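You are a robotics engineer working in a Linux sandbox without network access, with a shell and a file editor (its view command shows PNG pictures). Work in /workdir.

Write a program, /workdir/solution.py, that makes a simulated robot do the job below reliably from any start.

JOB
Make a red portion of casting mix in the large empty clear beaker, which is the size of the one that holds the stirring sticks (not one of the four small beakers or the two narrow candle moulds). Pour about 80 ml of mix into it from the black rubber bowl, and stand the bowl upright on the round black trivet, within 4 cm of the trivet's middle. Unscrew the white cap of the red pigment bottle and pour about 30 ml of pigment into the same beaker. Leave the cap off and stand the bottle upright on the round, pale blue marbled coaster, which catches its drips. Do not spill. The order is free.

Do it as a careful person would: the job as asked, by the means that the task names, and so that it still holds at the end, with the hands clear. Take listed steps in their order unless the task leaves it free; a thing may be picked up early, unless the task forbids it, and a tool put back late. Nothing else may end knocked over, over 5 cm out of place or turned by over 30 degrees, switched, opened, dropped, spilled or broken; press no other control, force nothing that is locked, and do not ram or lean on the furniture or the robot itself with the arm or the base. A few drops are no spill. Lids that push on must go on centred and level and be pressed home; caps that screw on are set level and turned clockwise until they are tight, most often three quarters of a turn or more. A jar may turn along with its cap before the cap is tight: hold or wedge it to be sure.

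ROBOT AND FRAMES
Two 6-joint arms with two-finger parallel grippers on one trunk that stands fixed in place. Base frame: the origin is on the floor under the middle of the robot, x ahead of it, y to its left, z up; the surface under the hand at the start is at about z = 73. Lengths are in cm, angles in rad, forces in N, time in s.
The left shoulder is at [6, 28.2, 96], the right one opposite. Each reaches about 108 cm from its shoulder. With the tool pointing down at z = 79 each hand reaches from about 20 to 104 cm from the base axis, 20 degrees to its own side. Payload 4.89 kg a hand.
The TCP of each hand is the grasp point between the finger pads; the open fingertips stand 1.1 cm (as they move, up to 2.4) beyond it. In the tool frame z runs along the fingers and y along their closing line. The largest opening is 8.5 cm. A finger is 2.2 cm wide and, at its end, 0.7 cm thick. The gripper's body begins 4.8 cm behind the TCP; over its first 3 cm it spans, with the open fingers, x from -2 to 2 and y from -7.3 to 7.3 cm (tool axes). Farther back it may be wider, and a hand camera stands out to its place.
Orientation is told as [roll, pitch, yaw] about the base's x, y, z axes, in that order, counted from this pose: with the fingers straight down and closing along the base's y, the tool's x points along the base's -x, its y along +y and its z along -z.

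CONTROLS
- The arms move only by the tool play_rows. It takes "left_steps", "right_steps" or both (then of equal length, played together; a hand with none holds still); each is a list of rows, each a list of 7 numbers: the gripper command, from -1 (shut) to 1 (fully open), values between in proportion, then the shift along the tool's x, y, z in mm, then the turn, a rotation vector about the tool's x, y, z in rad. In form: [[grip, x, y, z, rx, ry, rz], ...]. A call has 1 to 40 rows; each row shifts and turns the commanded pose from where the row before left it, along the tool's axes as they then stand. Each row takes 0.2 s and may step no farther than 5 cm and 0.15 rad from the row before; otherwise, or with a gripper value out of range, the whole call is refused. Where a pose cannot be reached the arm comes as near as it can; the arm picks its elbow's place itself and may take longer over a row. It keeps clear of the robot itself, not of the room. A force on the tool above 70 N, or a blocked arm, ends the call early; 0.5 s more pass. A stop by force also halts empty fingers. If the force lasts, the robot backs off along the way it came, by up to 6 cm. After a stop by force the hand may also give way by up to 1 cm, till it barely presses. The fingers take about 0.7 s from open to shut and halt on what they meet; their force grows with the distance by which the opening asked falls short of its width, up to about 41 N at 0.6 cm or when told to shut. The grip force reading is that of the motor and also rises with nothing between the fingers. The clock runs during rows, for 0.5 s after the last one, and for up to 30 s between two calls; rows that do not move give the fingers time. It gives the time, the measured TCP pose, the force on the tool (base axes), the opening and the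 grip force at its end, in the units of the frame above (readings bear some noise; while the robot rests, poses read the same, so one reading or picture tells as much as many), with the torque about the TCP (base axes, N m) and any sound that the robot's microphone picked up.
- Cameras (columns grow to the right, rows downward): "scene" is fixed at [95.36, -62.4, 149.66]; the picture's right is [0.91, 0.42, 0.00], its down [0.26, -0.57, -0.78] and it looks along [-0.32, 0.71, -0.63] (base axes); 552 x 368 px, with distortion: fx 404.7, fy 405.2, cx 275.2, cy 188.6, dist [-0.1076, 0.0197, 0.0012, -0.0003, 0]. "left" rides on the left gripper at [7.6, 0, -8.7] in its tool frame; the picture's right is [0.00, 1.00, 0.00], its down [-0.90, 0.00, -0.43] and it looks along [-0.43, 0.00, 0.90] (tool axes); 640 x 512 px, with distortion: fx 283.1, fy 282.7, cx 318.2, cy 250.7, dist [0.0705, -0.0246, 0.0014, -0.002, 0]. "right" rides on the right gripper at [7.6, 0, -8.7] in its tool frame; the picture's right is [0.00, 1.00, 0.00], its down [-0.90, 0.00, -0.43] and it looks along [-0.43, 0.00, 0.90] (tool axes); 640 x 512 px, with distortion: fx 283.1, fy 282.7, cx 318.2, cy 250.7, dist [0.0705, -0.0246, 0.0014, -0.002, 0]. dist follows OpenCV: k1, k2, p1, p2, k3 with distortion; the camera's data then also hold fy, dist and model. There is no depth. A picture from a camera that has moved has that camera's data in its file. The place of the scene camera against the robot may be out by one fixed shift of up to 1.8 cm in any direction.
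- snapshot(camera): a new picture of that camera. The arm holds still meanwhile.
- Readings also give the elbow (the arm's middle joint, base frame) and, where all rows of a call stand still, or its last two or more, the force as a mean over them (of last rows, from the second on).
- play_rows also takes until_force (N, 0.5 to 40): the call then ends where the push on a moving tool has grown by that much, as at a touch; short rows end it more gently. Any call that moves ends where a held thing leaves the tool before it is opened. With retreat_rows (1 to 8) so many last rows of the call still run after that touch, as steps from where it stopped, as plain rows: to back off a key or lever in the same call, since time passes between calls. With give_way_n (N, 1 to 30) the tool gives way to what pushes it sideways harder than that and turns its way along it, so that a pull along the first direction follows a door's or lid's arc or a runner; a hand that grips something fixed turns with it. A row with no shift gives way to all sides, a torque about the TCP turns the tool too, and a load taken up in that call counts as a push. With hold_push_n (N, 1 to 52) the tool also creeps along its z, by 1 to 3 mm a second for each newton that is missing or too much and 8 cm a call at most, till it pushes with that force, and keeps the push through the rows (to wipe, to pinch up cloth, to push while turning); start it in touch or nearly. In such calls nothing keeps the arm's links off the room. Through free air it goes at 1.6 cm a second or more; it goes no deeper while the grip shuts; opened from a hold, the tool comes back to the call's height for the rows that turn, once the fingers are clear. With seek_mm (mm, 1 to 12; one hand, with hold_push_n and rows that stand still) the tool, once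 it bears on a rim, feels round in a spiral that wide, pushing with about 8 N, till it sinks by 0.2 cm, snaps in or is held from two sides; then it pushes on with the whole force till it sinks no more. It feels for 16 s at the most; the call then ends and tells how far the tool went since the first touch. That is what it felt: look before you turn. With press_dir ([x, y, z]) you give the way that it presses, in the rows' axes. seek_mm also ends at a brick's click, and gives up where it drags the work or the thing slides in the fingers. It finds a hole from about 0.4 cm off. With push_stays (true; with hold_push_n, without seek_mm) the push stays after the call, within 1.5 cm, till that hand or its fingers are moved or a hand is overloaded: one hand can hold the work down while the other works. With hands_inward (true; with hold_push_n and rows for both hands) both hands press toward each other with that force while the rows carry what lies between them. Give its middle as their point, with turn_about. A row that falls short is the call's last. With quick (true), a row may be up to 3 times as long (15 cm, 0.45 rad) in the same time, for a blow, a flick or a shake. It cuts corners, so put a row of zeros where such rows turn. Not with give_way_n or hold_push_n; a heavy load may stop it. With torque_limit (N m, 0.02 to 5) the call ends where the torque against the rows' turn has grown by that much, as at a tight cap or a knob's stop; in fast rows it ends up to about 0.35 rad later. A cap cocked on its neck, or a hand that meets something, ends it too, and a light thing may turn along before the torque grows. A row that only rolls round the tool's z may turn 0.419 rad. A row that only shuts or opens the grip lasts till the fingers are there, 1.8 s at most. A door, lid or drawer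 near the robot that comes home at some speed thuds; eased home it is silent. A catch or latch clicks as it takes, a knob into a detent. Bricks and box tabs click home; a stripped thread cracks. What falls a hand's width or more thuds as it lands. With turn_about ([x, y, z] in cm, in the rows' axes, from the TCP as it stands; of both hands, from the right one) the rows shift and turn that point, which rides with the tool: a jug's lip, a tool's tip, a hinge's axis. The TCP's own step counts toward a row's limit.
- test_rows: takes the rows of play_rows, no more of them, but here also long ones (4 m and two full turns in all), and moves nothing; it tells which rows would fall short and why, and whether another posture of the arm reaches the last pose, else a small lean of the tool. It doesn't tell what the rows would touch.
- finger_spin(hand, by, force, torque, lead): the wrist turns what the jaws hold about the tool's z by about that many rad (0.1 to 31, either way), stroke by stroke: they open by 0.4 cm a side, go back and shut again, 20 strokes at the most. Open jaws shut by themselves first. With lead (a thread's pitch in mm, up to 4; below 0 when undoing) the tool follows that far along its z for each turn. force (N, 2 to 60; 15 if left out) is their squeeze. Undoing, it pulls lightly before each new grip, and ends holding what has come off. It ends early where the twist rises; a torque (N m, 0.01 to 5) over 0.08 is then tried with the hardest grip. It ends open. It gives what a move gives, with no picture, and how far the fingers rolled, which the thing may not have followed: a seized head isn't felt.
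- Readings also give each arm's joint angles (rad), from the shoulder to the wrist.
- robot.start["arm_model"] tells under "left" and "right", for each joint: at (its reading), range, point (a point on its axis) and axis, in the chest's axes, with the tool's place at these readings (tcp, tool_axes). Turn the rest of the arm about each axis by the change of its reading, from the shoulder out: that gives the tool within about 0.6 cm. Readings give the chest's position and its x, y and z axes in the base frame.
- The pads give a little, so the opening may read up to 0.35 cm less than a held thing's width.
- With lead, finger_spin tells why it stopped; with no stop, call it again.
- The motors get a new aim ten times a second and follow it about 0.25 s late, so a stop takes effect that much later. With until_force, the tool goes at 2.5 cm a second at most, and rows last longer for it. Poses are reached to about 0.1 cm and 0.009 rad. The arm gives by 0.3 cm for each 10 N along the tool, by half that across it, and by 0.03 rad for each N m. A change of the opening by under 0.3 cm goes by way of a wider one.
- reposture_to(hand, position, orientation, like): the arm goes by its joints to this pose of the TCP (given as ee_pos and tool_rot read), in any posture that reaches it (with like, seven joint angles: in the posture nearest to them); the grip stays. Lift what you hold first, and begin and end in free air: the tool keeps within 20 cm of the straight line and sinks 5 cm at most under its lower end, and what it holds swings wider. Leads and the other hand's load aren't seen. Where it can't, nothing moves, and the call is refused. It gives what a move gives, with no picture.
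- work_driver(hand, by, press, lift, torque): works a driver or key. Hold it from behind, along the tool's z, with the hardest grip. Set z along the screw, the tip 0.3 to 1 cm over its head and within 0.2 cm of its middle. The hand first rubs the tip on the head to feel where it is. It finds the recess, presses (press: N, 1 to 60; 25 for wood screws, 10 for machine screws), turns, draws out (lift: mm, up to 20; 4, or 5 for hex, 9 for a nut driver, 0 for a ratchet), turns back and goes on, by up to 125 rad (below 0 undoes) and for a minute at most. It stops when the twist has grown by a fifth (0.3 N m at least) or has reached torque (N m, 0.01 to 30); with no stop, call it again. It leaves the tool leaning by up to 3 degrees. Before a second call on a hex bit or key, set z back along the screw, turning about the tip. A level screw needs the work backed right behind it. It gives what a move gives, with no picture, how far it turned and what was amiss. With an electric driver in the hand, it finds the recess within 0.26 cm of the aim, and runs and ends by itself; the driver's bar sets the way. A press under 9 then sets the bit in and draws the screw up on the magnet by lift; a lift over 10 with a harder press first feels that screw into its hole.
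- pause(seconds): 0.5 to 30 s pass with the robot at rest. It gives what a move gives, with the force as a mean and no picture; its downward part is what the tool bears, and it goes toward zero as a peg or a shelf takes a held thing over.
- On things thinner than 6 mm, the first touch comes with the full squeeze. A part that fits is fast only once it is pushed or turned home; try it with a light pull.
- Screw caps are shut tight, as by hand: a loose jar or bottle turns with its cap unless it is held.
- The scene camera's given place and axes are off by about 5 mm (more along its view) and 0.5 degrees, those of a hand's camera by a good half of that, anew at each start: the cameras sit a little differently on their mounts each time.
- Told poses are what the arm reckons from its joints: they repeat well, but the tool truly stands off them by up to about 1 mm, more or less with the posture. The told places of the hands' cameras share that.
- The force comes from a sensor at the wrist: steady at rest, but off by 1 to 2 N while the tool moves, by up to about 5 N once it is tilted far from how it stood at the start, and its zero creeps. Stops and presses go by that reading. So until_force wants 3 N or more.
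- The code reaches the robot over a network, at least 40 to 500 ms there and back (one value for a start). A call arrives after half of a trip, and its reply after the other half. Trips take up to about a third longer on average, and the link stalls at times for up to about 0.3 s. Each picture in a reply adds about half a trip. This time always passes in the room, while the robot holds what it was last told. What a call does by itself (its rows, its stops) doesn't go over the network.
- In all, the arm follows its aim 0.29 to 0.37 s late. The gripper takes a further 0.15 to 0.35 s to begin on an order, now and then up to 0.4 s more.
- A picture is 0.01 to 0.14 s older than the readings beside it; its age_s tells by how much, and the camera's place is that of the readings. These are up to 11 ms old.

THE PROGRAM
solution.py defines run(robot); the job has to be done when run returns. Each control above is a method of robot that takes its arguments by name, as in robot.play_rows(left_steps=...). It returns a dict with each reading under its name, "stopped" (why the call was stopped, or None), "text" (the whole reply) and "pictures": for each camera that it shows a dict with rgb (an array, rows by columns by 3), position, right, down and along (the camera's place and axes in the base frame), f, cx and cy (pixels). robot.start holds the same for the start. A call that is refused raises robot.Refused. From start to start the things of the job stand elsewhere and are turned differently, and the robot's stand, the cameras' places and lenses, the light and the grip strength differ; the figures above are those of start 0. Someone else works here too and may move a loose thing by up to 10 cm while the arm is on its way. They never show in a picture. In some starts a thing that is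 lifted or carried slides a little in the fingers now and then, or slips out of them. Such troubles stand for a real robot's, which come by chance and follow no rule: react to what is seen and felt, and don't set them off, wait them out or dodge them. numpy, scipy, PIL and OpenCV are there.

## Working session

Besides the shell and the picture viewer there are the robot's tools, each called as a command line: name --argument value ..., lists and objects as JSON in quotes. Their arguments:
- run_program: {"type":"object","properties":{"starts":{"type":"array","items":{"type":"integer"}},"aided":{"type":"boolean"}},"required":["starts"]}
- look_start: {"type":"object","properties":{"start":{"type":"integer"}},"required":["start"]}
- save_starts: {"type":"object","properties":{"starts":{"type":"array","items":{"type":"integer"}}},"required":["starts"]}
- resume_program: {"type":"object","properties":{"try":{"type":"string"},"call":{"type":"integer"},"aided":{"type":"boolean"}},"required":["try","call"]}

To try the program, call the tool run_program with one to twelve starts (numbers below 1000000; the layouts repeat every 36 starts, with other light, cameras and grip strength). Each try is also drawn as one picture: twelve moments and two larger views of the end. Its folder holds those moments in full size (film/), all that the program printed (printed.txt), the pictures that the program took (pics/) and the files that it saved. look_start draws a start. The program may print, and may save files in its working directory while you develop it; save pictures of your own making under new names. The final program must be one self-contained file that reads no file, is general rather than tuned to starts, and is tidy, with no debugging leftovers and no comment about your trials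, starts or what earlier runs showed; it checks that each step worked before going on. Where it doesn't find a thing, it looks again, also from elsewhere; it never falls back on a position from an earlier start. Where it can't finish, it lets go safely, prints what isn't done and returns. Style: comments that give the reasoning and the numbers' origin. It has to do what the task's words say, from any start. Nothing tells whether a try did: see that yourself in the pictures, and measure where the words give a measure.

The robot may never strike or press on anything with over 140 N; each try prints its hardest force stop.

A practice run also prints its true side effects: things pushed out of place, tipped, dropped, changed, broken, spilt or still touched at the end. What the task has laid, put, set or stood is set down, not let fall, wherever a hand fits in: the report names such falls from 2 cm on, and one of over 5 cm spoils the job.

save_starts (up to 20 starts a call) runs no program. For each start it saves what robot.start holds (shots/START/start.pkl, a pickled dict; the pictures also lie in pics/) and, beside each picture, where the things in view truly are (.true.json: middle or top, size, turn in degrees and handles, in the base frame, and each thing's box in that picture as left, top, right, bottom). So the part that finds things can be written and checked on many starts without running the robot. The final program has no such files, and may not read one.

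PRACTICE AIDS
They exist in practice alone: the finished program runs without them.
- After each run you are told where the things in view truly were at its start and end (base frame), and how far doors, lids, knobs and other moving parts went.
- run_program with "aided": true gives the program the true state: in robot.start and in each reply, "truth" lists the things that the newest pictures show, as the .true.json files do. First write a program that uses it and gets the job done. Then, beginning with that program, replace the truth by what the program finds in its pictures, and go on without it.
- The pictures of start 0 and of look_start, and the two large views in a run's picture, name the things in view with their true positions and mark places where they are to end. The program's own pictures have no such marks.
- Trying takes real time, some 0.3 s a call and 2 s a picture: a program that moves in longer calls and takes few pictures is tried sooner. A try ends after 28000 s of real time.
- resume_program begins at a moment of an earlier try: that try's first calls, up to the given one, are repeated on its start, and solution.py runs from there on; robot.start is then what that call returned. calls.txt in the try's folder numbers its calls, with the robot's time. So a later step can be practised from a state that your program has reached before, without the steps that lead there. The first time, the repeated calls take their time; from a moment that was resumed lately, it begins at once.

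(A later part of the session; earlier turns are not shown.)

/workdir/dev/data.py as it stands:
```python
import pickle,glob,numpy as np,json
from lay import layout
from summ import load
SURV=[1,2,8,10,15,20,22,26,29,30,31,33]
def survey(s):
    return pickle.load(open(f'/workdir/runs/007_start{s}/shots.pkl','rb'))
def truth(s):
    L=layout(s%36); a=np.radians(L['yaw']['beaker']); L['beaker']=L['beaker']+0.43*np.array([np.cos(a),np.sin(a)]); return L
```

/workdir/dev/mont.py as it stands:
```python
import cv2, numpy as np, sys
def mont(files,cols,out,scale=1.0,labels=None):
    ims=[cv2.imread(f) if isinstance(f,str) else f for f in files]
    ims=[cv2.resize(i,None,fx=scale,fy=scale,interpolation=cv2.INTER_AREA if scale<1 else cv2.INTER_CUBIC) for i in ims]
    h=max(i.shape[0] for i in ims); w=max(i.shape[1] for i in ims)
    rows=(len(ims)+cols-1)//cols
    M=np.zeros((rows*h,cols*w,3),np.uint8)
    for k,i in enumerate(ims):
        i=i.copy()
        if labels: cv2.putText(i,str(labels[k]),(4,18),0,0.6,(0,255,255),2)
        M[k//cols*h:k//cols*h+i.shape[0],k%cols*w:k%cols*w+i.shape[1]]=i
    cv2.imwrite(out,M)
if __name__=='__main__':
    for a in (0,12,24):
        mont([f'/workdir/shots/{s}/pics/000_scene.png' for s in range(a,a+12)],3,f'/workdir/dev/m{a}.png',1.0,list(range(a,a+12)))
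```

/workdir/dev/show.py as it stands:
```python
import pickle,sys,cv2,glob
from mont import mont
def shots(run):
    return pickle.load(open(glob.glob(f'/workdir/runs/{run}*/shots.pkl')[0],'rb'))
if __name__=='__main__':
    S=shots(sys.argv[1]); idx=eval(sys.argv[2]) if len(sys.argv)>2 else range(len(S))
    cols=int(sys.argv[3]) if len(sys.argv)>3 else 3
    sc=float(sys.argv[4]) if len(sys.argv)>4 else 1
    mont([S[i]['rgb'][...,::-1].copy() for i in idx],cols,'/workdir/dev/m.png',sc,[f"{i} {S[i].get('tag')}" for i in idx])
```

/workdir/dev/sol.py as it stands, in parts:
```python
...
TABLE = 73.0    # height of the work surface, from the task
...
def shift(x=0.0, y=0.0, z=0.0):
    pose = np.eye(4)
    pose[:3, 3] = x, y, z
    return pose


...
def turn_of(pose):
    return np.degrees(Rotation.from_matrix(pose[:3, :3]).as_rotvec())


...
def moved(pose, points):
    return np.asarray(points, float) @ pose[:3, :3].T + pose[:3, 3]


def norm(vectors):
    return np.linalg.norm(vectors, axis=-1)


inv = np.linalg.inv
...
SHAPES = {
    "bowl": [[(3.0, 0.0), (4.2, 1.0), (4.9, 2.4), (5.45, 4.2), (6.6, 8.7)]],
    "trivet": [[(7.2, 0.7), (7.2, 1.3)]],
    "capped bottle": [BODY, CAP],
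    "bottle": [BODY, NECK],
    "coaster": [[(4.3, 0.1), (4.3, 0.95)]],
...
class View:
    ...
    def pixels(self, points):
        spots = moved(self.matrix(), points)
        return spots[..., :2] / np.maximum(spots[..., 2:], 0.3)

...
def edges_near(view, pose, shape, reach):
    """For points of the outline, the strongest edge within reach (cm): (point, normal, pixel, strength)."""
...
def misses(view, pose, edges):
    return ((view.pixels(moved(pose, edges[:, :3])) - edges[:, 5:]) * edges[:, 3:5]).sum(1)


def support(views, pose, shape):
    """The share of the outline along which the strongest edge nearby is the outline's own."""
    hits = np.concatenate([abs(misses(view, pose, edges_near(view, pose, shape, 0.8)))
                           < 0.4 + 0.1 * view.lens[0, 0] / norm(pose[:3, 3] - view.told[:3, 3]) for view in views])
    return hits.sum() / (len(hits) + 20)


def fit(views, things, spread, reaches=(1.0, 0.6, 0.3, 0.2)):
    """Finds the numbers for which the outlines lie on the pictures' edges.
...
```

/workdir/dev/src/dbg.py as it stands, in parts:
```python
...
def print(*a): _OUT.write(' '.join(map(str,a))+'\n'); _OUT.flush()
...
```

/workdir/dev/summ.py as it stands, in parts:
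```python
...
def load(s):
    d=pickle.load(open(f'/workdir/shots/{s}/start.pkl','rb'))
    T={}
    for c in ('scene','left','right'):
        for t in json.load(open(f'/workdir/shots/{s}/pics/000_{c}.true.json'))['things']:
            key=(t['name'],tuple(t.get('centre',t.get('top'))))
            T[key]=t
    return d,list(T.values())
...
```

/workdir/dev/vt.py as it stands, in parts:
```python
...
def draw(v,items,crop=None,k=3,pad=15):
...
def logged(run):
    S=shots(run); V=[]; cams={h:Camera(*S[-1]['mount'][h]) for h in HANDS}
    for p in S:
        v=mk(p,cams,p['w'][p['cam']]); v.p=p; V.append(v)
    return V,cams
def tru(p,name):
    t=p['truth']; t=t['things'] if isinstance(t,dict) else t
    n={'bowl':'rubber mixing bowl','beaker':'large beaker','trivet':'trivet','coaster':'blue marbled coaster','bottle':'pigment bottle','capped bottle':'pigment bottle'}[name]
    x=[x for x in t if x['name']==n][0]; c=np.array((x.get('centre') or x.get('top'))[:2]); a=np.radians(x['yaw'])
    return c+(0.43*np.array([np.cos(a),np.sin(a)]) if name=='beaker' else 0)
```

run_program --starts '[0,4,29]' --aided true

```text
start 0: the program ran to its end; ended at 307 s after 149 calls; force stops 0; side effects: none; picture: runs/009_start0/film.png
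truly, at the start (base frame, cm): rubber mixing bowl middle [82.2, -9.6, 80.3], turned -88.0 degrees; large beaker middle [46.7, 10.5, 77.9], turned -138.0 degrees; trivet top [45.7, -23.3, 74.4], turned 38.0 degrees; pigment bottle middle [77.0, 6.2, 78.0], turned -132.0 degrees; blue marbled coaster middle [94.3, 16.6, 73.5], turned 16.0 degrees; blue pigment cap middle [72.5, 31.5, 82.5], turned -95.0 degrees; yellow pigment cap middle [72.0, 21.5, 82.5], turned -80.0 degrees; pigment bottle middle [72.5, 31.5, 78.0], turned -95.0 degrees; trivet middle [45.7, -23.3, 73.7], turned 38.0 degrees; pigment bottle middle [72.0, 21.5, 78.0], turned -80.0 degrees; small beaker middle [70.0, 40.8, 76.7], turned -80.0 degrees; red pigment cap middle [77.0, 6.2, 82.5], turned -132.0 degrees; small beaker middle [79.9, 39.8, 76.7], turned -65.0 degrees; power button middle [71.8, -14.4, 74.8], slid to -0.0 (shut 0.0, open 0.1); tare button middle [73.4, -14.7, 75.1], slid to -0.0 (shut 0.0, open 0.1); small beaker middle [71.1, 48.8, 76.7], turned -105.0 degrees
truly, at the end (base frame, cm): rubber mixing bowl middle [45.5, -23.4, 78.8], turned -119.0 degrees; large beaker middle [46.7, 10.5, 77.9], turned -138.0 degrees; trivet top [45.7, -23.3, 74.4], turned 38.0 degrees; pigment bottle middle [94.1, 16.6, 79.0], turned -3.0 degrees; blue marbled coaster middle [94.3, 16.6, 73.5], turned 16.0 degrees; stirring stick middle [71.8, -43.9, 80.4], turned -81.0 degrees; stirring stick middle [72.4, -45.3, 80.4], turned -50.0 degrees; stirring stick middle [71.9, -42.5, 80.4], turned -111.0 degrees; stirring stick middle [73.5, -46.1, 80.4], turned -21.0 degrees; stirring stick middle [72.8, -41.2, 80.4], turned -143.0 degrees; pillar candle mould middle [70.0, -54.0, 78.0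], turned -90.0 degrees; stirring stick middle [74.9, -46.2, 80.4], turned 8.0 degrees; small beaker middle [71.1, 48.8, 76.7], turned -105.0 degrees; stirring stick middle [74.1, -40.7, 80.4], turned -174.0 degrees; small beaker middle [70.0, 40.8, 76.7], turned -80.0 degrees; blue pigment cap middle [72.5, 31.5, 82.5], turned -95.0 degrees
truly, parts that move: power button slides from 0 (shut) to 1 (open) mm: -0 at the start, -0 to -0 on the way, -0 at the end; tare button slides from 0 (shut) to 1 (open) mm: -0 at the start, -0 to -0 on the way, -0 at the end; timer button slides from 0 (shut) to 1 (open) mm: -0 at the start, -0 to -0 on the way, -0 at the end; unit button slides from 0 (shut) to 1 (open) mm: -0 at the start, -0 to -0 on the way, -0 at the end; dial turns from 0 (shut) to 355 (open) degrees: 0 at the start, 0 to 0 on the way, 0 at the end; pail handle turns from 122 (shut) to 0 (open) degrees: 122 at the start, 122 to 122 on the way, 122 at the end

start 4: the program ran to its end; ended at 171 s after 89 calls; force stops 0; side effects: red pigment is still touched; red pigment/cap is still touched; picture: runs/009_start4/film.png
truly, at the start (base frame, cm): rubber mixing bowl middle [82.2, -4.6, 80.3], turned -88.0 degrees; large beaker middle [57.7, -2.6, 77.9], turned 74.0 degrees; trivet top [57.2, -33.0, 74.4], turned 37.0 degrees; pigment bottle middle [72.5, 9.6, 78.0], turned -43.0 degrees; blue marbled coaster middle [95.6, 29.6, 73.5], turned 97.0 degrees; blue pigment cap middle [72.5, 36.5, 82.5], turned -95.0 degrees; yellow pigment cap middle [72.0, 26.5, 82.5], turned -80.0 degrees; pigment bottle middle [72.5, 36.5, 78.0], turned -95.0 degrees; small beaker middle [70.0, 45.8, 76.7], turned -80.0 degrees; pigment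 bottle middle [72.0, 26.5, 78.0], turned -80.0 degrees; small beaker middle [79.9, 44.8, 76.7], turned -65.0 degrees; small beaker middle [71.1, 53.8, 76.7], turned -105.0 degrees; red pigment cap middle [72.5, 9.6, 82.5], turned -43.0 degrees; small beaker middle [80.5, 53.3, 76.7], turned -90.0 degrees; trivet middle [57.2, -33.0, 73.7], turned 37.0 degrees; stirring stick middle [72.8, -36.2, 80.4], turned -143.0 degrees
truly, at the end (base frame, cm): rubber mixing bowl middle [57.0, -32.8, 78.8], turned -108.0 degrees; large beaker middle [57.7, -2.6, 77.9], turned 74.0 degrees; pigment bottle middle [72.6, 9.9, 78.1], turned -38.0 degrees; blue marbled coaster middle [95.6, 29.6, 73.5], turned 97.0 degrees; red pigment cap middle [72.7, 10.0, 82.8], turned 96.0 degrees; unit button middle [73.1, -0.2, 75.1], slid to -0.0 (shut 0.0, open 0.1); timer button middle [71.5, -0.6, 74.8], slid to -0.0 (shut 0.0, open 0.1); yellow pigment cap middle [72.0, 26.5, 82.5], turned -80.0 degrees; pigment bottle middle [72.0, 26.5, 78.0], turned -80.0 degrees; digital scale middle [79.5, -4.7, 74.3], turned -88.0 degrees; ribbed scale mat middle [82.4, -4.5, 75.8], turned -88.0 degrees; power button middle [71.8, -9.4, 74.8], slid to -0.0 (shut 0.0, open 0.1); tare button middle [73.4, -9.7, 75.1], slid to -0.0 (shut 0.0, open 0.1); blue pigment cap middle [72.5, 36.5, 82.5], turned -95.0 degrees; pigment bottle middle [72.5, 36.5, 78.0], turned -95.0 degrees; small beaker middle [70.0, 45.8, 76.7], turned -80.0 degrees
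truly, parts that move: power button slides from 0 (shut) to 1 (open) mm: -0 at the start, -0 to -0 on the way, -0 at the end; tare button slides from 0 (shut) to 1 (open) mm: -0 at the start, -0 to -0 on the way, -0 at the end; timer button slides from 0 (shut) to 1 (open) mm: -0 at the start, -0 to -0 on the way, -0 at the end; unit button slides from 0 (shut) to 1 (open) mm: -0 at the start, -0 to -0 on the way, -0 at the end

start 29: the program ran to its end; ended at 166 s after 86 calls; force stops 0; side effects: red pigment is still touched; picture: runs/009_start29/film.png
truly, at the start (base frame, cm): rubber mixing bowl middle [57.8, -0.4, 80.3], turned 92.0 degrees; large beaker middle [95.7, 6.4, 77.9], turned -76.0 degrees; trivet top [84.3, 24.3, 74.4], turned 149.0 degrees; pigment bottle middle [77.1, -28.2, 78.0], turned 176.0 degrees; blue marbled coaster middle [32.6, -21.6, 73.5], turned 100.0 degrees; yellow pigment cap middle [68.0, -31.5, 82.5], turned 100.0 degrees; steel measuring jug middle [51.2, 17.2, 79.9], turned 114.0 degrees; blue pigment cap middle [67.5, -41.5, 82.5], turned 85.0 degrees; red pigment cap middle [77.1, -28.2, 82.5], turned 176.0 degrees; pigment bottle middle [68.0, -31.5, 78.0], turned 100.0 degrees; ribbed scale mat middle [57.6, -0.5, 75.8], turned 92.0 degrees; pigment bottle middle [67.5, -41.5, 78.0], turned 85.0 degrees; digital scale middle [60.5, -0.3, 74.3], turned 92.0 degrees
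truly, at the end (base frame, cm): rubber mixing bowl middle [84.3, 24.6, 78.8], turned 144.0 degrees; large beaker middle [95.7, 6.4, 77.9], turned -76.0 degrees; pigment bottle middle [77.0, -28.2, 78.0], turned 176.0 degrees; red pigment cap middle [76.9, -28.1, 82.7], turned -67.0 degrees; yellow pigment cap middle [68.0, -31.5, 82.5], turned 100.0 degrees; pigment bottle middle [68.0, -31.5, 78.0], turned 100.0 degrees; blue pigment cap middle [67.5, -41.5, 82.5], turned 85.0 degrees; pigment bottle middle [67.5, -41.5, 78.0], turned 85.0 degrees; small beaker middle [70.1, -50.8, 76.7], turned 100.0 degrees; unit button middle [66.9, -4.8, 75.1], slid to -0.0 (shut 0.0, open 0.1); small beaker middle [60.1, -49.8, 76.7], turned 115.0 degrees; digital scale middle [60.5, -0.3, 74.3], turned 92.0 degrees; ribbed scale mat middle [57.6, -0.5, 75.8], turned 92.0 degrees
truly, parts that move: tare button slides from 0 (shut) to 1 (open) mm: -0 at the start, -0 to -0 on the way, -0 at the end; unit button slides from 0 (shut) to 1 (open) mm: -0 at the start, -0 to -0 on the way, -0 at the end; power button slides from 0 (shut) to 1 (open) mm: -0 at the start, -0 to -0 on the way, -0 at the end; timer button slides from 0 (shut) to 1 (open) mm: -0 at the start, -0 to -0 on the way, -0 at the end; pail handle turns from 122 (shut) to 0 (open) degrees: 122 at the start, 122 to 122 on the way, 122 at the end
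```

```bash
cd /workdir; for s in 0 4 29; do echo "== $s"; grep -v -e "search" -e " pic " -e relocate runs/009_start$s/log.txt | sed 's/\[0.0, 0.0, 0.0\]//g' | cut -c1-170; done
```

```text
== 0
0 > survey ()
18   choose_grasp ( bowl P[45.62, -23.27, 74.0] True) -> (right P[-6.25, 0.0, 7.75][-119.6, 119.6, -15.2])
18 > pick ( right bowl P[-6.25, 0.0, 7.75][-119.6, 119.6, -15.2])
32   track (() bowl P[82.19, -9.6, 75.9]) -> (0.71 P[82.16, -9.53, 75.9])
38 > pour ( right)
46   regauge ( right) -> P[-6.29, -0.08, 7.71][-118.9, 119.8, -17.3]
50   track (() beaker P[46.43, 10.38, 73.0]) -> (0.41 P[46.32, 10.27, 73.0])
52   track (() beaker P[46.32, 10.27, 73.0]) -> (0.50 P[46.54, 10.17, 73.0])
66   force ( right 2.50) -> [0.22, 0.5, -4.55]
71   force ( right 2.50) -> [0.36, 0.52, -4.2]
76   force ( right 2.50) -> [0.63, 0.56, -4.11]
82   force ( right 2.50) -> [0.52, 0.83, -3.72]
87   force ( right 2.50) -> [0.37, 0.71, -3.34]
92   force ( right 1.50) -> [0.5, 0.25, -3.11]
100 > put ( right trivet)
105   track (() trivet P[45.62, -23.27, 73.0]) -> (0.59 P[45.63, -23.28, 73.0])
105   regauge ( right) -> P[-6.23, -0.02, 7.67][-118.9, 119.6, -17.2]
      STOP stopped in row 9 (right hand): the force on the tool changed by as much as was asked; the commanded pose now lies on the row's line, as far along as the tool g
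114   track (() bowl P[45.63, -23.28, 74.3][0.0, 0.0, -70.0]) -> (0.76 P[45.47, -23.39, 74.3][0.0, 0.0, -70.0])
114 > uncap ()
124   track (() capped bottle P[77.01, 6.25, 73.0]) -> (0.76 P[77.04, 6.15, 73.0])
138   force ( right) -> [0.36, 0.02, 0.44]
144   force ( right) -> [0.11, 1.48, -6.34]
154   force ( right) -> [0.67, 0.23, -6.89]
166   force ( right) -> [0.26, 3.09, -4.72]
177   force ( right) -> [-0.01, 2.58, -5.16]
188   force ( right) -> [-0.32, 1.74, -0.69]
      STOP stopped in row 11 (right hand): the force on the tool changed by as much as was asked; the commanded pose now lies on the row's line, as far along as the tool 
208   choose_grasp ( bottle P[94.32, 16.65, 74.0] True) -> (left P[-0.4, 0.0, 5.6][0.0, 135.0, 0.0])
208 > pick ( left bottle P[-0.4, 0.0, 5.6][0.0, 135.0, 0.0])
211   track (() bottle P[77.04, 6.15, 73.0]) -> (0.72 P[77.06, 6.16, 73.0])
219 > pour ( left)
226   regauge ( left) -> P[-0.1, -0.09, 5.45][0.9, 138.8, 0.8]
232   track (() beaker P[46.54, 10.17, 73.0]) -> (0.79 P[46.33, 10.11, 73.0])
234   track (() beaker P[46.33, 10.11, 73.0]) -> (0.63 P[46.13, 10.28, 73.0])
249   force ( left 2.50) -> [-0.17, -0.94, -2.93]
255   force ( left 2.50) -> [-0.24, -0.86, -2.67]
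260   force ( left 2.50) -> [-0.23, -1.05, -3.08]
265   force ( left 2.50) -> [-0.2, -1.25, -2.56]
270   force ( left 2.50) -> [-0.33, -1.21, -2.37]
274   force ( left 1.50) -> [-0.14, -0.65, -1.68]
286 > put ( left coaster)
293   track (() coaster P[94.32, 16.65, 73.0]) -> (0.66 P[94.4, 16.69, 73.0])
293   regauge ( left) -> P[-0.0, -0.14, 5.44][1.5, 141.3, 1.0]
      STOP stopped in row 8 (left hand): the force on the tool changed by as much as was asked; the commanded pose now lies on the row's line, as far along as the tool go
302   track (() bottle P[94.4, 16.69, 73.95][0.0, 0.0, 20.0]) -> (0.70 P[94.22, 16.65, 73.95][0.0, 0.0, 20.0])
END 306.7
== 4
0 > survey ()
18   choose_grasp ( bowl P[57.16, -33.06, 74.0] True) -> (left P[-6.25, 0.0, 7.75][-119.6, 119.6, -15.2])
18 > pick ( left bowl P[-6.25, 0.0, 7.75][-119.6, 119.6, -15.2])
32   track (() bowl P[82.22, -4.67, 75.9]) -> (0.56 P[82.36, -4.68, 75.9])
38 > pour ( left)
44   regauge ( left) -> P[-6.47, -0.04, 7.68][-118.7, 118.9, -17.2]
47   track (() beaker P[57.86, -2.39, 73.0]) -> (0.43 P[57.72, -2.31, 73.0])
50   track (() beaker P[57.72, -2.31, 73.0]) -> (0.66 P[57.91, -2.19, 73.0])
62   force ( left 2.50) -> [-1.55, -0.41, -3.3]
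68   force ( left 2.50) -> [-1.62, -0.34, -2.94]
73   force ( left 2.50) -> [-2.0, -0.44, -2.34]
78   force ( left 2.50) -> [-1.76, -0.45, -2.32]
83   force ( left 2.50) -> [-2.15, -0.67, -1.81]
88   force ( left 1.50) -> [-1.59, -0.3, -2.07]
96 > put ( left trivet)
102   track (() trivet P[57.16, -33.06, 73.0]) -> (0.66 P[57.18, -33.17, 73.0])
102   regauge ( left) -> P[-6.5, -0.09, 7.71][-119.0, 119.1, -16.9]
      STOP stopped in row 11 (left hand): the force on the tool changed by as much as was asked; the commanded pose now lies on the row's line, as far along as the tool g
111   track (() bowl P[57.18, -33.17, 74.3][-0.0, -0.0, -120.0]) -> (0.73 P[57.04, -33.05, 74.3][-0.0, -0.0, -120.0])
111 > uncap ()
115   track (() capped bottle P[72.56, 9.49, 73.0]) -> (0.32 P[70.94, 10.56, 73.0])
119   track (() capped bottle P[70.94, 10.56, 73.0]) -> (0.35 P[71.25, 10.26, 73.0])
133   force ( right) -> [0.36, -0.04, 0.29]
139   force ( right) -> [-0.49, -6.59, -2.52]
151   force ( right) -> [-3.44, -14.27, -2.36]
162   force ( right) -> [-5.81, -18.62, -2.75]
Traceback (most recent call last):
  File "solution.py", line 1047, in run
    try: _run(_Proxy(robot))
         ~~~~^^^^^^^^^^^^^^^
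  File "solution.py", line 992, in run
    job.uncap()
    ~~~~~~~~~^^
  File "solution.py", line 1016, in g
    if enter: print(f'{t():.0f} > {name}',_f(a)); return f(*a,**k)
                                                         ~^^^^^^^^
  File "solution.py", line 955, in uncap
    raise Failed("the jaws missed the cap")
<run_path>.Failed: the jaws missed the cap

END 171.0
== 29
0 > survey ()
18   choose_grasp ( bowl P[84.18, 24.28, 74.0] True) -> (left P[-6.25, 0.0, 7.95][-112.5, 107.6, 5.4])
18 > pick ( left bowl P[-6.25, 0.0, 7.95][-112.5, 107.6, 5.4])
31   track (() bowl P[57.69, -0.5, 75.9]) -> (0.69 P[57.59, -0.54, 75.9])
38 > pour ( left)
44   regauge ( left) -> P[-6.27, -0.2, 7.73][-111.6, 108.7, 6.4]
49   track (() beaker P[95.75, 6.0, 73.0]) -> (0.76 P[95.66, 5.72, 73.0])
51   track (() beaker P[95.66, 5.72, 73.0]) -> (0.66 P[95.72, 5.8, 73.0])
64   force ( left 2.50) -> [1.12, -0.63, -2.72]
69   force ( left 2.50) -> [1.38, -0.21, -2.62]
74   force ( left 2.50) -> [1.39, -0.55, -2.18]
80   force ( left 2.50) -> [1.17, -0.19, -1.87]
84   force ( left 2.50) -> [1.31, -0.33, -1.67]
90   force ( left 1.50) -> [0.81, -0.41, -1.58]
98 > put ( left trivet)
102   track (() trivet P[84.18, 24.28, 73.0]) -> (0.65 P[84.22, 24.26, 73.0])
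102   regauge ( left) -> P[-6.32, -0.26, 7.76][-111.9, 108.6, 6.9]
      STOP stopped in row 10 (left hand): the force on the tool changed by as much as was asked; the commanded pose now lies on the row's line, as far along as the tool g
111   track (() bowl P[84.22, 24.26, 74.3][-0.0, -0.0, -130.0]) -> (0.59 P[84.23, 24.21, 74.3][-0.0, -0.0, -130.0])
111 > uncap ()
116   track (() capped bottle P[77.08, -28.33, 73.0]) -> (0.49 P[76.74, -29.28, 73.0])
129   force ( right) -> [0.44, 0.07, 0.09]
135   force ( right) -> [9.9, 0.81, -5.94]
147   force ( right) -> [21.5, -4.78, -7.7]
159   force ( right) -> [27.52, -9.39, -7.58]
.py", line 1016, in g
    if enter: print(f'{t():.0f} > {name}',_f(a)); return f(*a,**k)
                                                         ~^^^^^^^^
  File "solution.py", line 962, in uncap
    self.arms.move(hand, back, pace=FAST)
    ~~~~~~~~~~~~~~^^^^^^^^^^^^^^^^^^^^^^^
  File "solution.py", line 707, in move
    self.follow({hand: [pose for a, b in zip(starts, goals) for pose in steps(leg(a, b), pace)]}, **options)
    ~~~~~~~~~~~^^^^^^^^^^^^^^^^^^^^^^^^^^^^^^^^^^^^^^^^^^^^^^^^^^^^^^^^^^^^^^^^^^^^^^^^^^^^^^^^^^^^^^^^^^^^^
  File "solution.py", line 703, in follow
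    raise Failed(f"the {hand} hand did not get to its pose")
<run_path>.Failed: the right hand did not get to its pose

END 166.1
```

View /workdir/runs/009_start0/film.png

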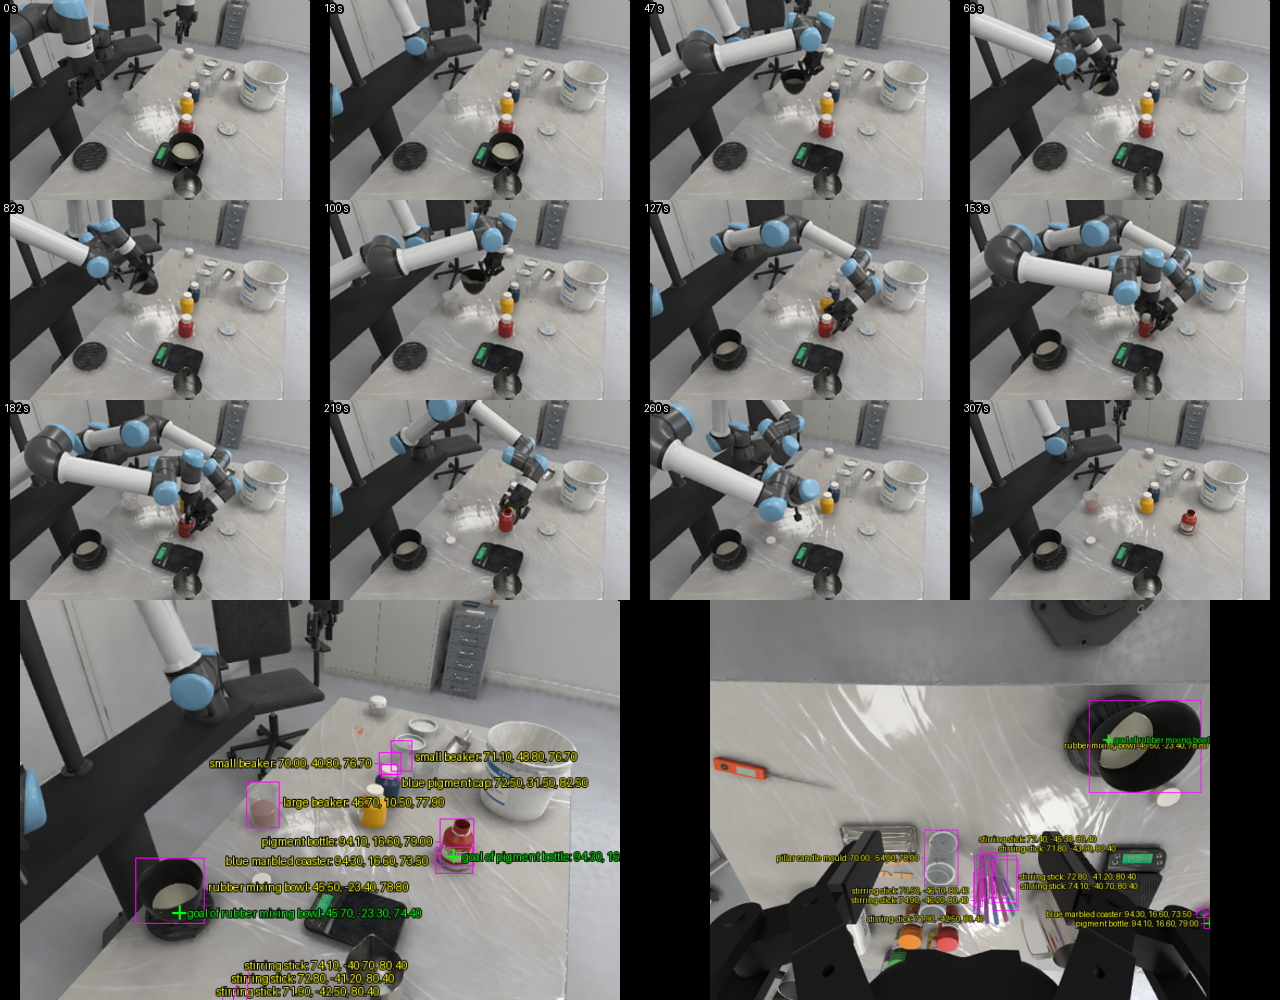

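```bash
cd /workdir/dev; cat > t17.py <<'E'
from vt import *
ims=[]
for s in (0,4,29):
    V,cams=logged(f'009_start{s}'); print([np.r_[c.mount[:3,3],turn_of(c.mount)].round(2).tolist() for c in cams.values()])
    for v in V:
        if 'uncap' in v.p['tag'] and 'capped bottle' in v.p['places']:
            P=shift(*tru(v.p,'bottle'),TABLE); ims.append(draw(v,[(P,SHAPES['capped bottle'])],380,pad=30)); print(s,v.p['tag'],v.p['cam'],support([v],P,SHAPES['capped bottle']),v.p['age_s'])
mont(ims,4,'m.png')
E
python3 t17.py
```

```text
[[-0.14, -0.16, 0.39, -0.07, -0.35, 0.37], [-0.03, 0.2, -0.11, -0.03, -0.26, -0.31]]
0 uncap/relocate left 0.7154471544715447 0.108
0 run/uncap right 0.5992647058823529 0.113
[[0.22, 0.25, -0.16, -0.14, 0.48, -0.18], [-0.18, 0.07, -0.52, -0.1, -0.18, 0.33]]
4 uncap/relocate left 0.14468085106382977 0.036
4 uncap/relocate left 0.2992874109263658 0.022
4 run/uncap right 0.35507246376811596 0.041
[[-0.2, -0.06, 0.18, 0.13, 0.38, 0.07], [-0.37, 0.07, -0.2, -0.05, -0.08, 0.08]]
29 uncap/relocate left 0.3675564681724846 0.081
29 run/uncap right 0.5902255639097744 0.093
```

View /workdir/dev/m.png

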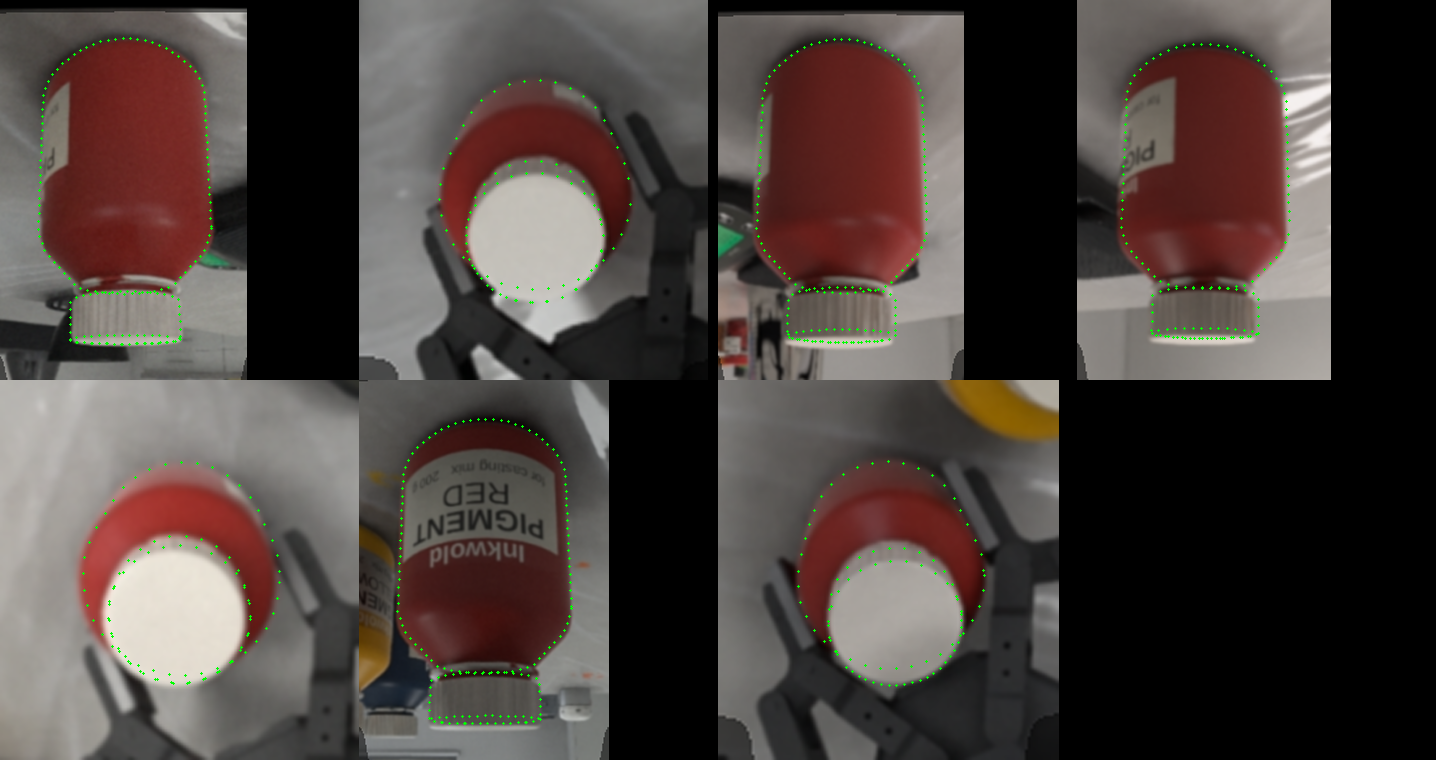

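```bash
cd /workdir/dev; cat > t18.py <<'E'
from vt import *
from scipy import optimize
import pickle; cal=pickle.load(open('cal.pkl','rb'))
D={'capped bottle':[], 'bowl':[], 'beaker':[]}
for s in (0,4,29):
    V,cams=logged(f'009_start{s}')
    for v in V:
        t=v.p['tag']
        if t=='uncap/relocate': D['capped bottle'].append((v,shift(*tru(v.p,'bottle'),TABLE)))
for v,P in D['capped bottle']:
    sh=SHAPES['capped bottle']
    a=P[:3,3]+5*Z-v.told[:3,3]; a/=norm(a); b=np.cross(a,Z); b/=norm(b); c=np.cross(a,b)
    Q=fit([v],lambda x:[(shift(*(x[0]*b+x[1]*c))@P,sh)],[.3,.3],(.6,.4,.3))[0]
    e=edges_near(v,Q,sh,.4); m=misses(v,Q,e); cen=v.pixels(moved(Q,[0,0,5]))
    sg=np.sign(((v.pixels(moved(Q,e[:,:3]))-cen)*e[:,3:5]).sum(1)); m=-m*sg*norm(moved(Q,e[:,:3])-v.told[:3,3])/283
    print((Q-P)[:3,3].round(2),[f'{lo}:{np.median(m[(e[:,2]>=lo)&(e[:,2]<hi)&(abs(m)<1)]):.2f}' for lo,hi in zip([0,.3,.6,2,4,6,6.4,7,7.6,8.7,9.2,10.2],[.3,.6,2,4,6,6.4,7,7.6,8.7,9.2,10.2,11])])
ims=[]
for s in (0,4,29):
    V,cams=logged(f'009_start{s}')
    for v in V:
        if v.p['tag']=='serve/pour' and v.p['cam'] not in v.p['held']:
            u=v.pixels(moved(v.p['places']['beaker'],[0,0,6.5])).astype(int)
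            ims.append(np.clip(v.rgb[max(0,u[1]-135):u[1]+125,u[0]-85:u[0]+85,::-1],0,255).astype(np.uint8)[::-1,::-1].copy())
mont(ims,7,'m.png',1.35)
E
python3 t18.py 2>/dev/null
```

```text
[ 0.03 -0.05  0.04] ['0:0.02', '0.3:0.03', '0.6:-0.06', '2:-0.05', '4:-0.02', '6:0.03', '6.4:-0.01', '7:-0.05', '7.6:-0.07', '8.7:-0.12', '9.2:0.03', '10.2:0.06']
[-0.09 -0.15  0.13] ['0:0.07', '0.3:-0.04', '0.6:-0.01', '2:0.00', '4:0.01', '6:0.03', '6.4:0.10', '7:0.12', '7.6:0.11', '8.7:-0.02', '9.2:0.05', '10.2:0.14']
[-0.08 -0.16 -0.05] ['0:0.01', '0.3:-0.08', '0.6:-0.01', '2:-0.00', '4:0.01', '6:0.06', '6.4:0.18', '7:-0.00', '7.6:-0.01', '8.7:0.03', '9.2:0.02', '10.2:-0.00']
[-0.02 -0.04  0.09] ['0:0.05', '0.3:0.02', '0.6:-0.13', '2:-0.09', '4:-0.02', '6:0.08', '6.4:0.10', '7:0.08', '7.6:-0.01', '8.7:0.04', '9.2:0.03', '10.2:-0.01']
```

View /workdir/dev/m.png

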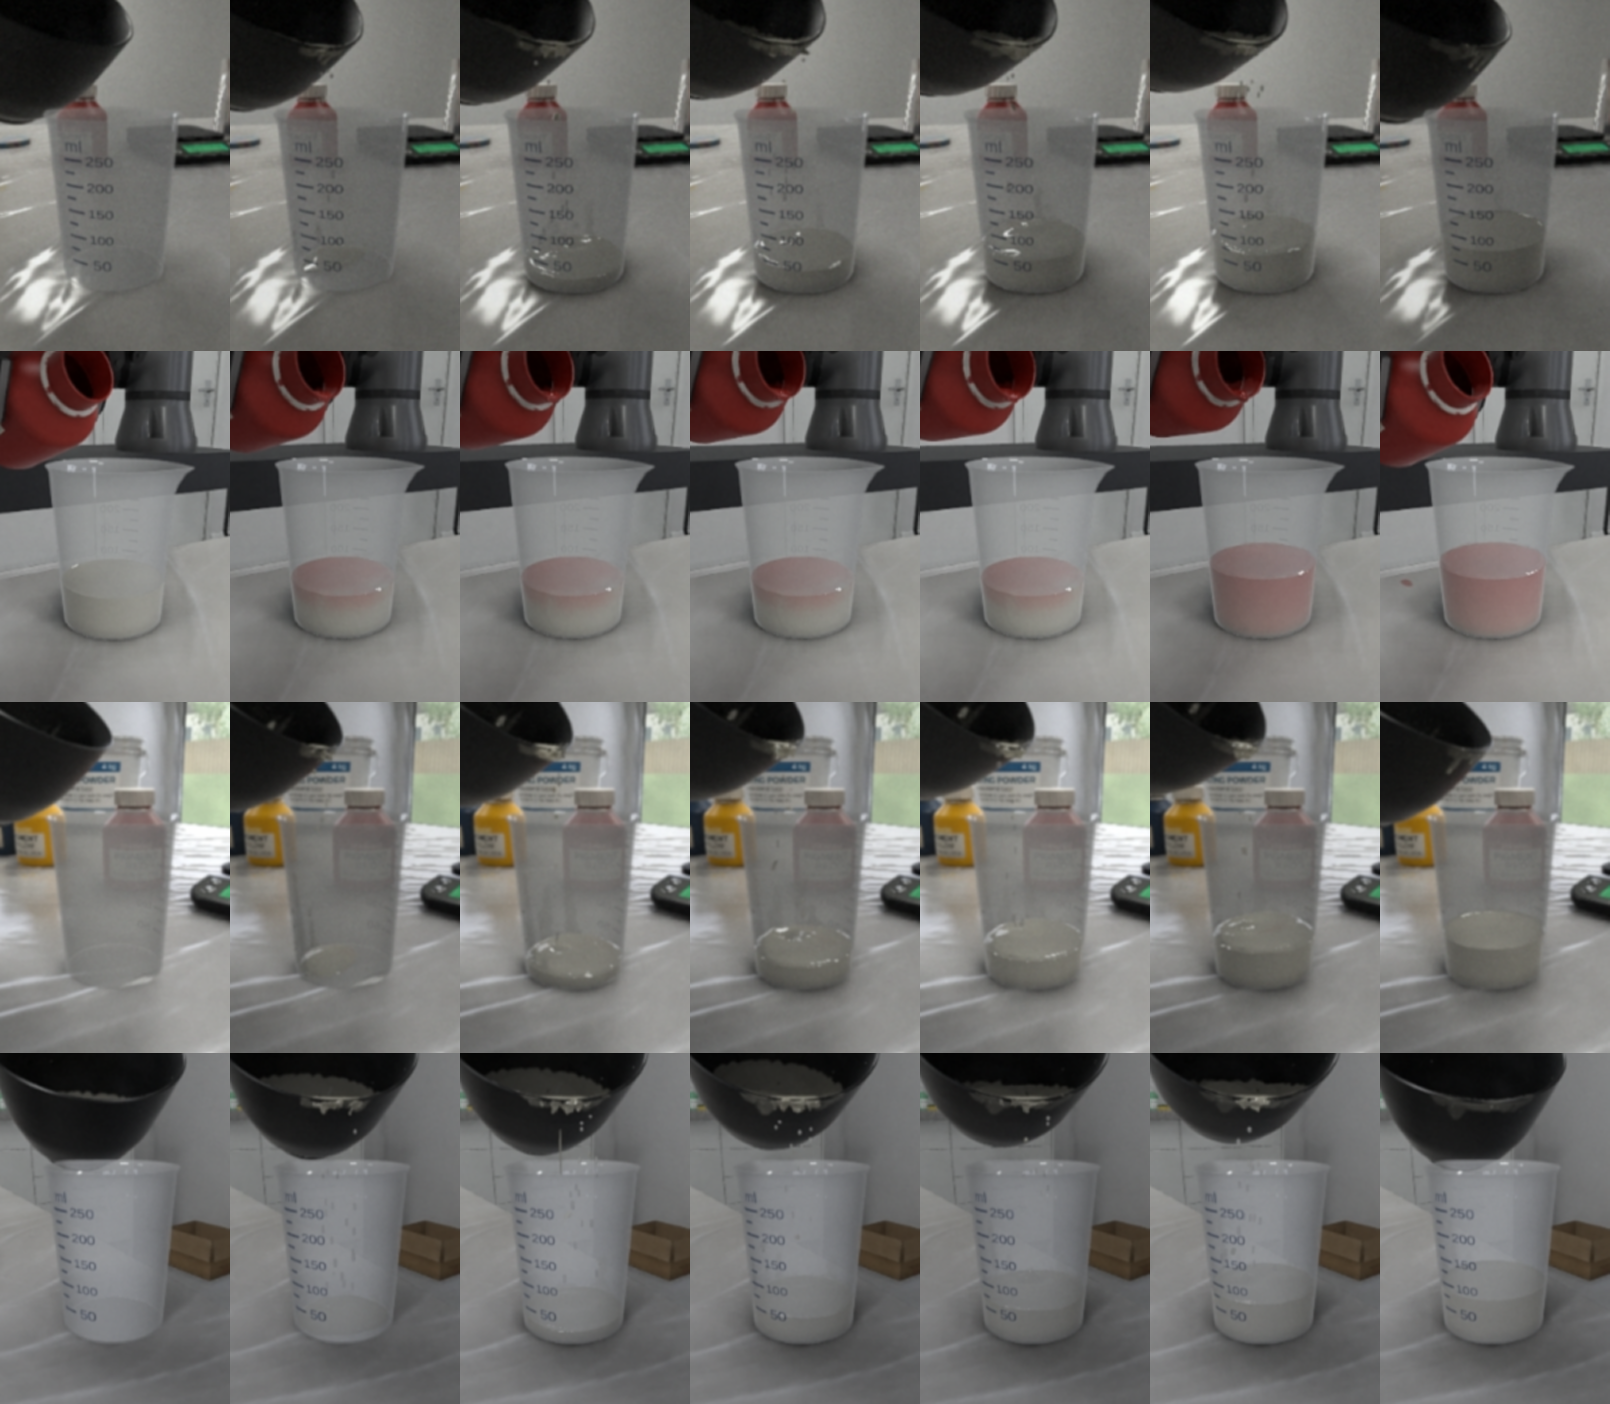

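```bash
cd /workdir/dev; cat > t19.py <<'E'
from vt import *
import sys
for r in sys.argv[1:]:
  for i,p in enumerate(shots(r)):
    for h,(n,g) in p['held'].items():
        t=p['truth']; t=t['things'] if isinstance(t,dict) else t
        x=[x for x in t if x['name']==('pigment bottle' if n=='bottle' else 'rubber mixing bowl')][0]
        P=(p['TL'] if h=='left' else p['TR'])@inv(g)
        print(i,p['clock'],p['tag'],p['cam'],n,'est tilt %.1f'%np.degrees(np.arccos(P[2,2])),x['tilt'],(x['centre']-moved(P,[0,0,5 if n=='bottle' else 4.38])).round(2))
E
python3 t19.py 009_start0; python3 t19.py 009_start4 009_start29 | grep serve
```

```text
11 46.5 pour/regauge right bowl est tilt 0.3 1 [ 0.17  0.11 -0.14]
12 49.8 pour/relocate left bowl est tilt 1.6 0 [ 0.03  0.27 -0.17]
13 52.1 pour/relocate left bowl est tilt 1.6 0 [ 0.02  0.28 -0.16]
14 58.7 serve/pour left bowl est tilt 37.8 37 [ 0.02  0.31 -0.01]
15 58.7 serve/pour right bowl est tilt 37.8 37 [ 0.02  0.31 -0.01]
16 65.7 serve/pour left bowl est tilt 44.0 43 [0.08 0.29 0.04]
17 71.0 serve/pour left bowl est tilt 46.5 46 [0.06 0.22 0.03]
18 76.3 serve/pour left bowl est tilt 48.5 48 [0.03 0.24 0.07]
19 81.6 serve/pour left bowl est tilt 50.7 50 [0.04 0.24 0.03]
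20 86.7 serve/pour left bowl est tilt 51.9 51 [0.01 0.26 0.06]
21 86.7 serve/pour right bowl est tilt 51.9 51 [0.01 0.26 0.06]
22 91.7 serve/pour left bowl est tilt 38.2 37 [0.04 0.22 0.09]
23 105.3 put/relocate right bowl est tilt 0.1 1 [-0.15 -0.02 -0.01]
24 105.3 put/regauge right bowl est tilt 0.1 1 [-0.15 -0.02 -0.01]
30 226.3 pour/regauge left bottle est tilt 0.3 0 [ 0.05  0.07 -0.07]
31 231.8 pour/relocate right bottle est tilt 4.2 0 [ 0.34  0.02 -0.23]
32 234.1 pour/relocate right bottle est tilt 4.2 0 [ 0.34  0.04 -0.23]
33 242.3 serve/pour right bottle est tilt 67.9 72 [-0.11 -0.11 -0.35]
34 242.3 serve/pour left bottle est tilt 67.9 72 [-0.11 -0.11 -0.35]
35 249.3 serve/pour right bottle est tilt 74.2 78 [-0.12 -0.13 -0.33]
36 254.6 serve/pour right bottle est tilt 76.0 80 [-0.16 -0.11 -0.32]
37 259.9 serve/pour right bottle est tilt 78.2 82 [-0.17 -0.15 -0.3 ]
38 264.8 serve/pour right bottle est tilt 79.5 83 [-0.17 -0.07 -0.26]
39 269.7 serve/pour right bottle est tilt 81.0 85 [-0.15 -0.15 -0.33]
40 269.7 serve/pour left bottle est tilt 81.0 85 [-0.15 -0.15 -0.33]
41 274.5 serve/pour right bottle est tilt 67.9 72 [-0.1  -0.15 -0.33]
42 292.8 put/relocate left bottle est tilt 0.3 4 [ 0.22  0.02 -0.21]
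43 292.8 put/regauge left bottle est tilt 0.3 4 [ 0.22  0.02 -0.21]
14 55.2 serve/pour right bowl est tilt 37.7 37 [-0.22  0.19  0.15]
15 55.2 serve/pour left bowl est tilt 37.7 37 [-0.22  0.19  0.15]
16 62.3 serve/pour right bowl est tilt 44.2 43 [-0.26  0.2   0.16]
17 67.5 serve/pour right bowl est tilt 46.7 46 [-0.23  0.17  0.17]
18 72.8 serve/pour right bowl est tilt 48.5 47 [-0.23  0.15  0.17]
19 77.9 serve/pour right bowl est tilt 50.3 49 [-0.2   0.2   0.15]
20 83.0 serve/pour right bowl est tilt 51.9 51 [-0.25  0.1   0.16]
21 83.0 serve/pour left bowl est tilt 51.9 51 [-0.25  0.1   0.16]
22 88.0 serve/pour right bowl est tilt 38.2 37 [-0.21  0.18  0.15]
14 56.9 serve/pour right bowl est tilt 37.8 37 [0.06 0.35 0.05]
15 56.9 serve/pour left bowl est tilt 37.8 37 [ 0.06  0.35 -0.05]
16 63.8 serve/pour right bowl est tilt 44.1 44 [0.   0.31 0.02]
17 69.1 serve/pour right bowl est tilt 46.0 45 [-0.    0.31  0.06]
18 74.4 serve/pour right bowl est tilt 48.8 48 [ 0.05  0.28 -0.01]
19 79.5 serve/pour right bowl est tilt 50.6 50 [-0.    0.3   0.02]
20 84.5 serve/pour right bowl est tilt 52.0 51 [-0.    0.25  0.09]
21 84.5 serve/pour left bowl est tilt 52.0 51 [-0.    0.25  0.09]
22 89.5 serve/pour right bowl est tilt 38.0 37 [ 0.06  0.31 -0.04]
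```

```bash
cd /workdir/dev; cat > t20.py <<'E'
from vt import *
V,cams=logged('009_start0'); ims=[]
for i in (35,36,37,38,39,41):
    v=V[i]; u=v.pixels(moved(v.p['places']['beaker'],[0,0,6.5])).astype(int)
    ims.append(v.p['rgb'][max(0,u[1]-115):u[1]+135,u[0]-85:u[0]+70,::-1][::-1,::-1].copy())
mont(ims,3,'m.png',3)
E
python3 t20.py; sed -n '108,135p' ../runs/009_start0/calls.txt | cut -c1-150
```

```text
108 216.7 s play_rows
109 218.8 s play_rows
110 226.3 s play_rows
111 226.4 s snapshot
112 231.8 s play_rows
113 231.9 s snapshot
114 234.1 s play_rows
115 234.2 s snapshot
116 235.6 s play_rows
117 242.3 s play_rows
118 242.4 s snapshot
119 242.5 s snapshot
120 246.3 s play_rows
121 249.3 s pause
122 249.4 s snapshot
123 251.6 s play_rows
124 254.6 s pause
125 254.7 s snapshot
126 256.9 s play_rows
127 259.9 s pause
128 260.0 s snapshot
129 261.8 s play_rows
130 264.8 s pause
131 264.9 s snapshot
132 266.6 s play_rows
133 269.7 s pause
134 269.8 s snapshot
135 269.9 s snapshot
```

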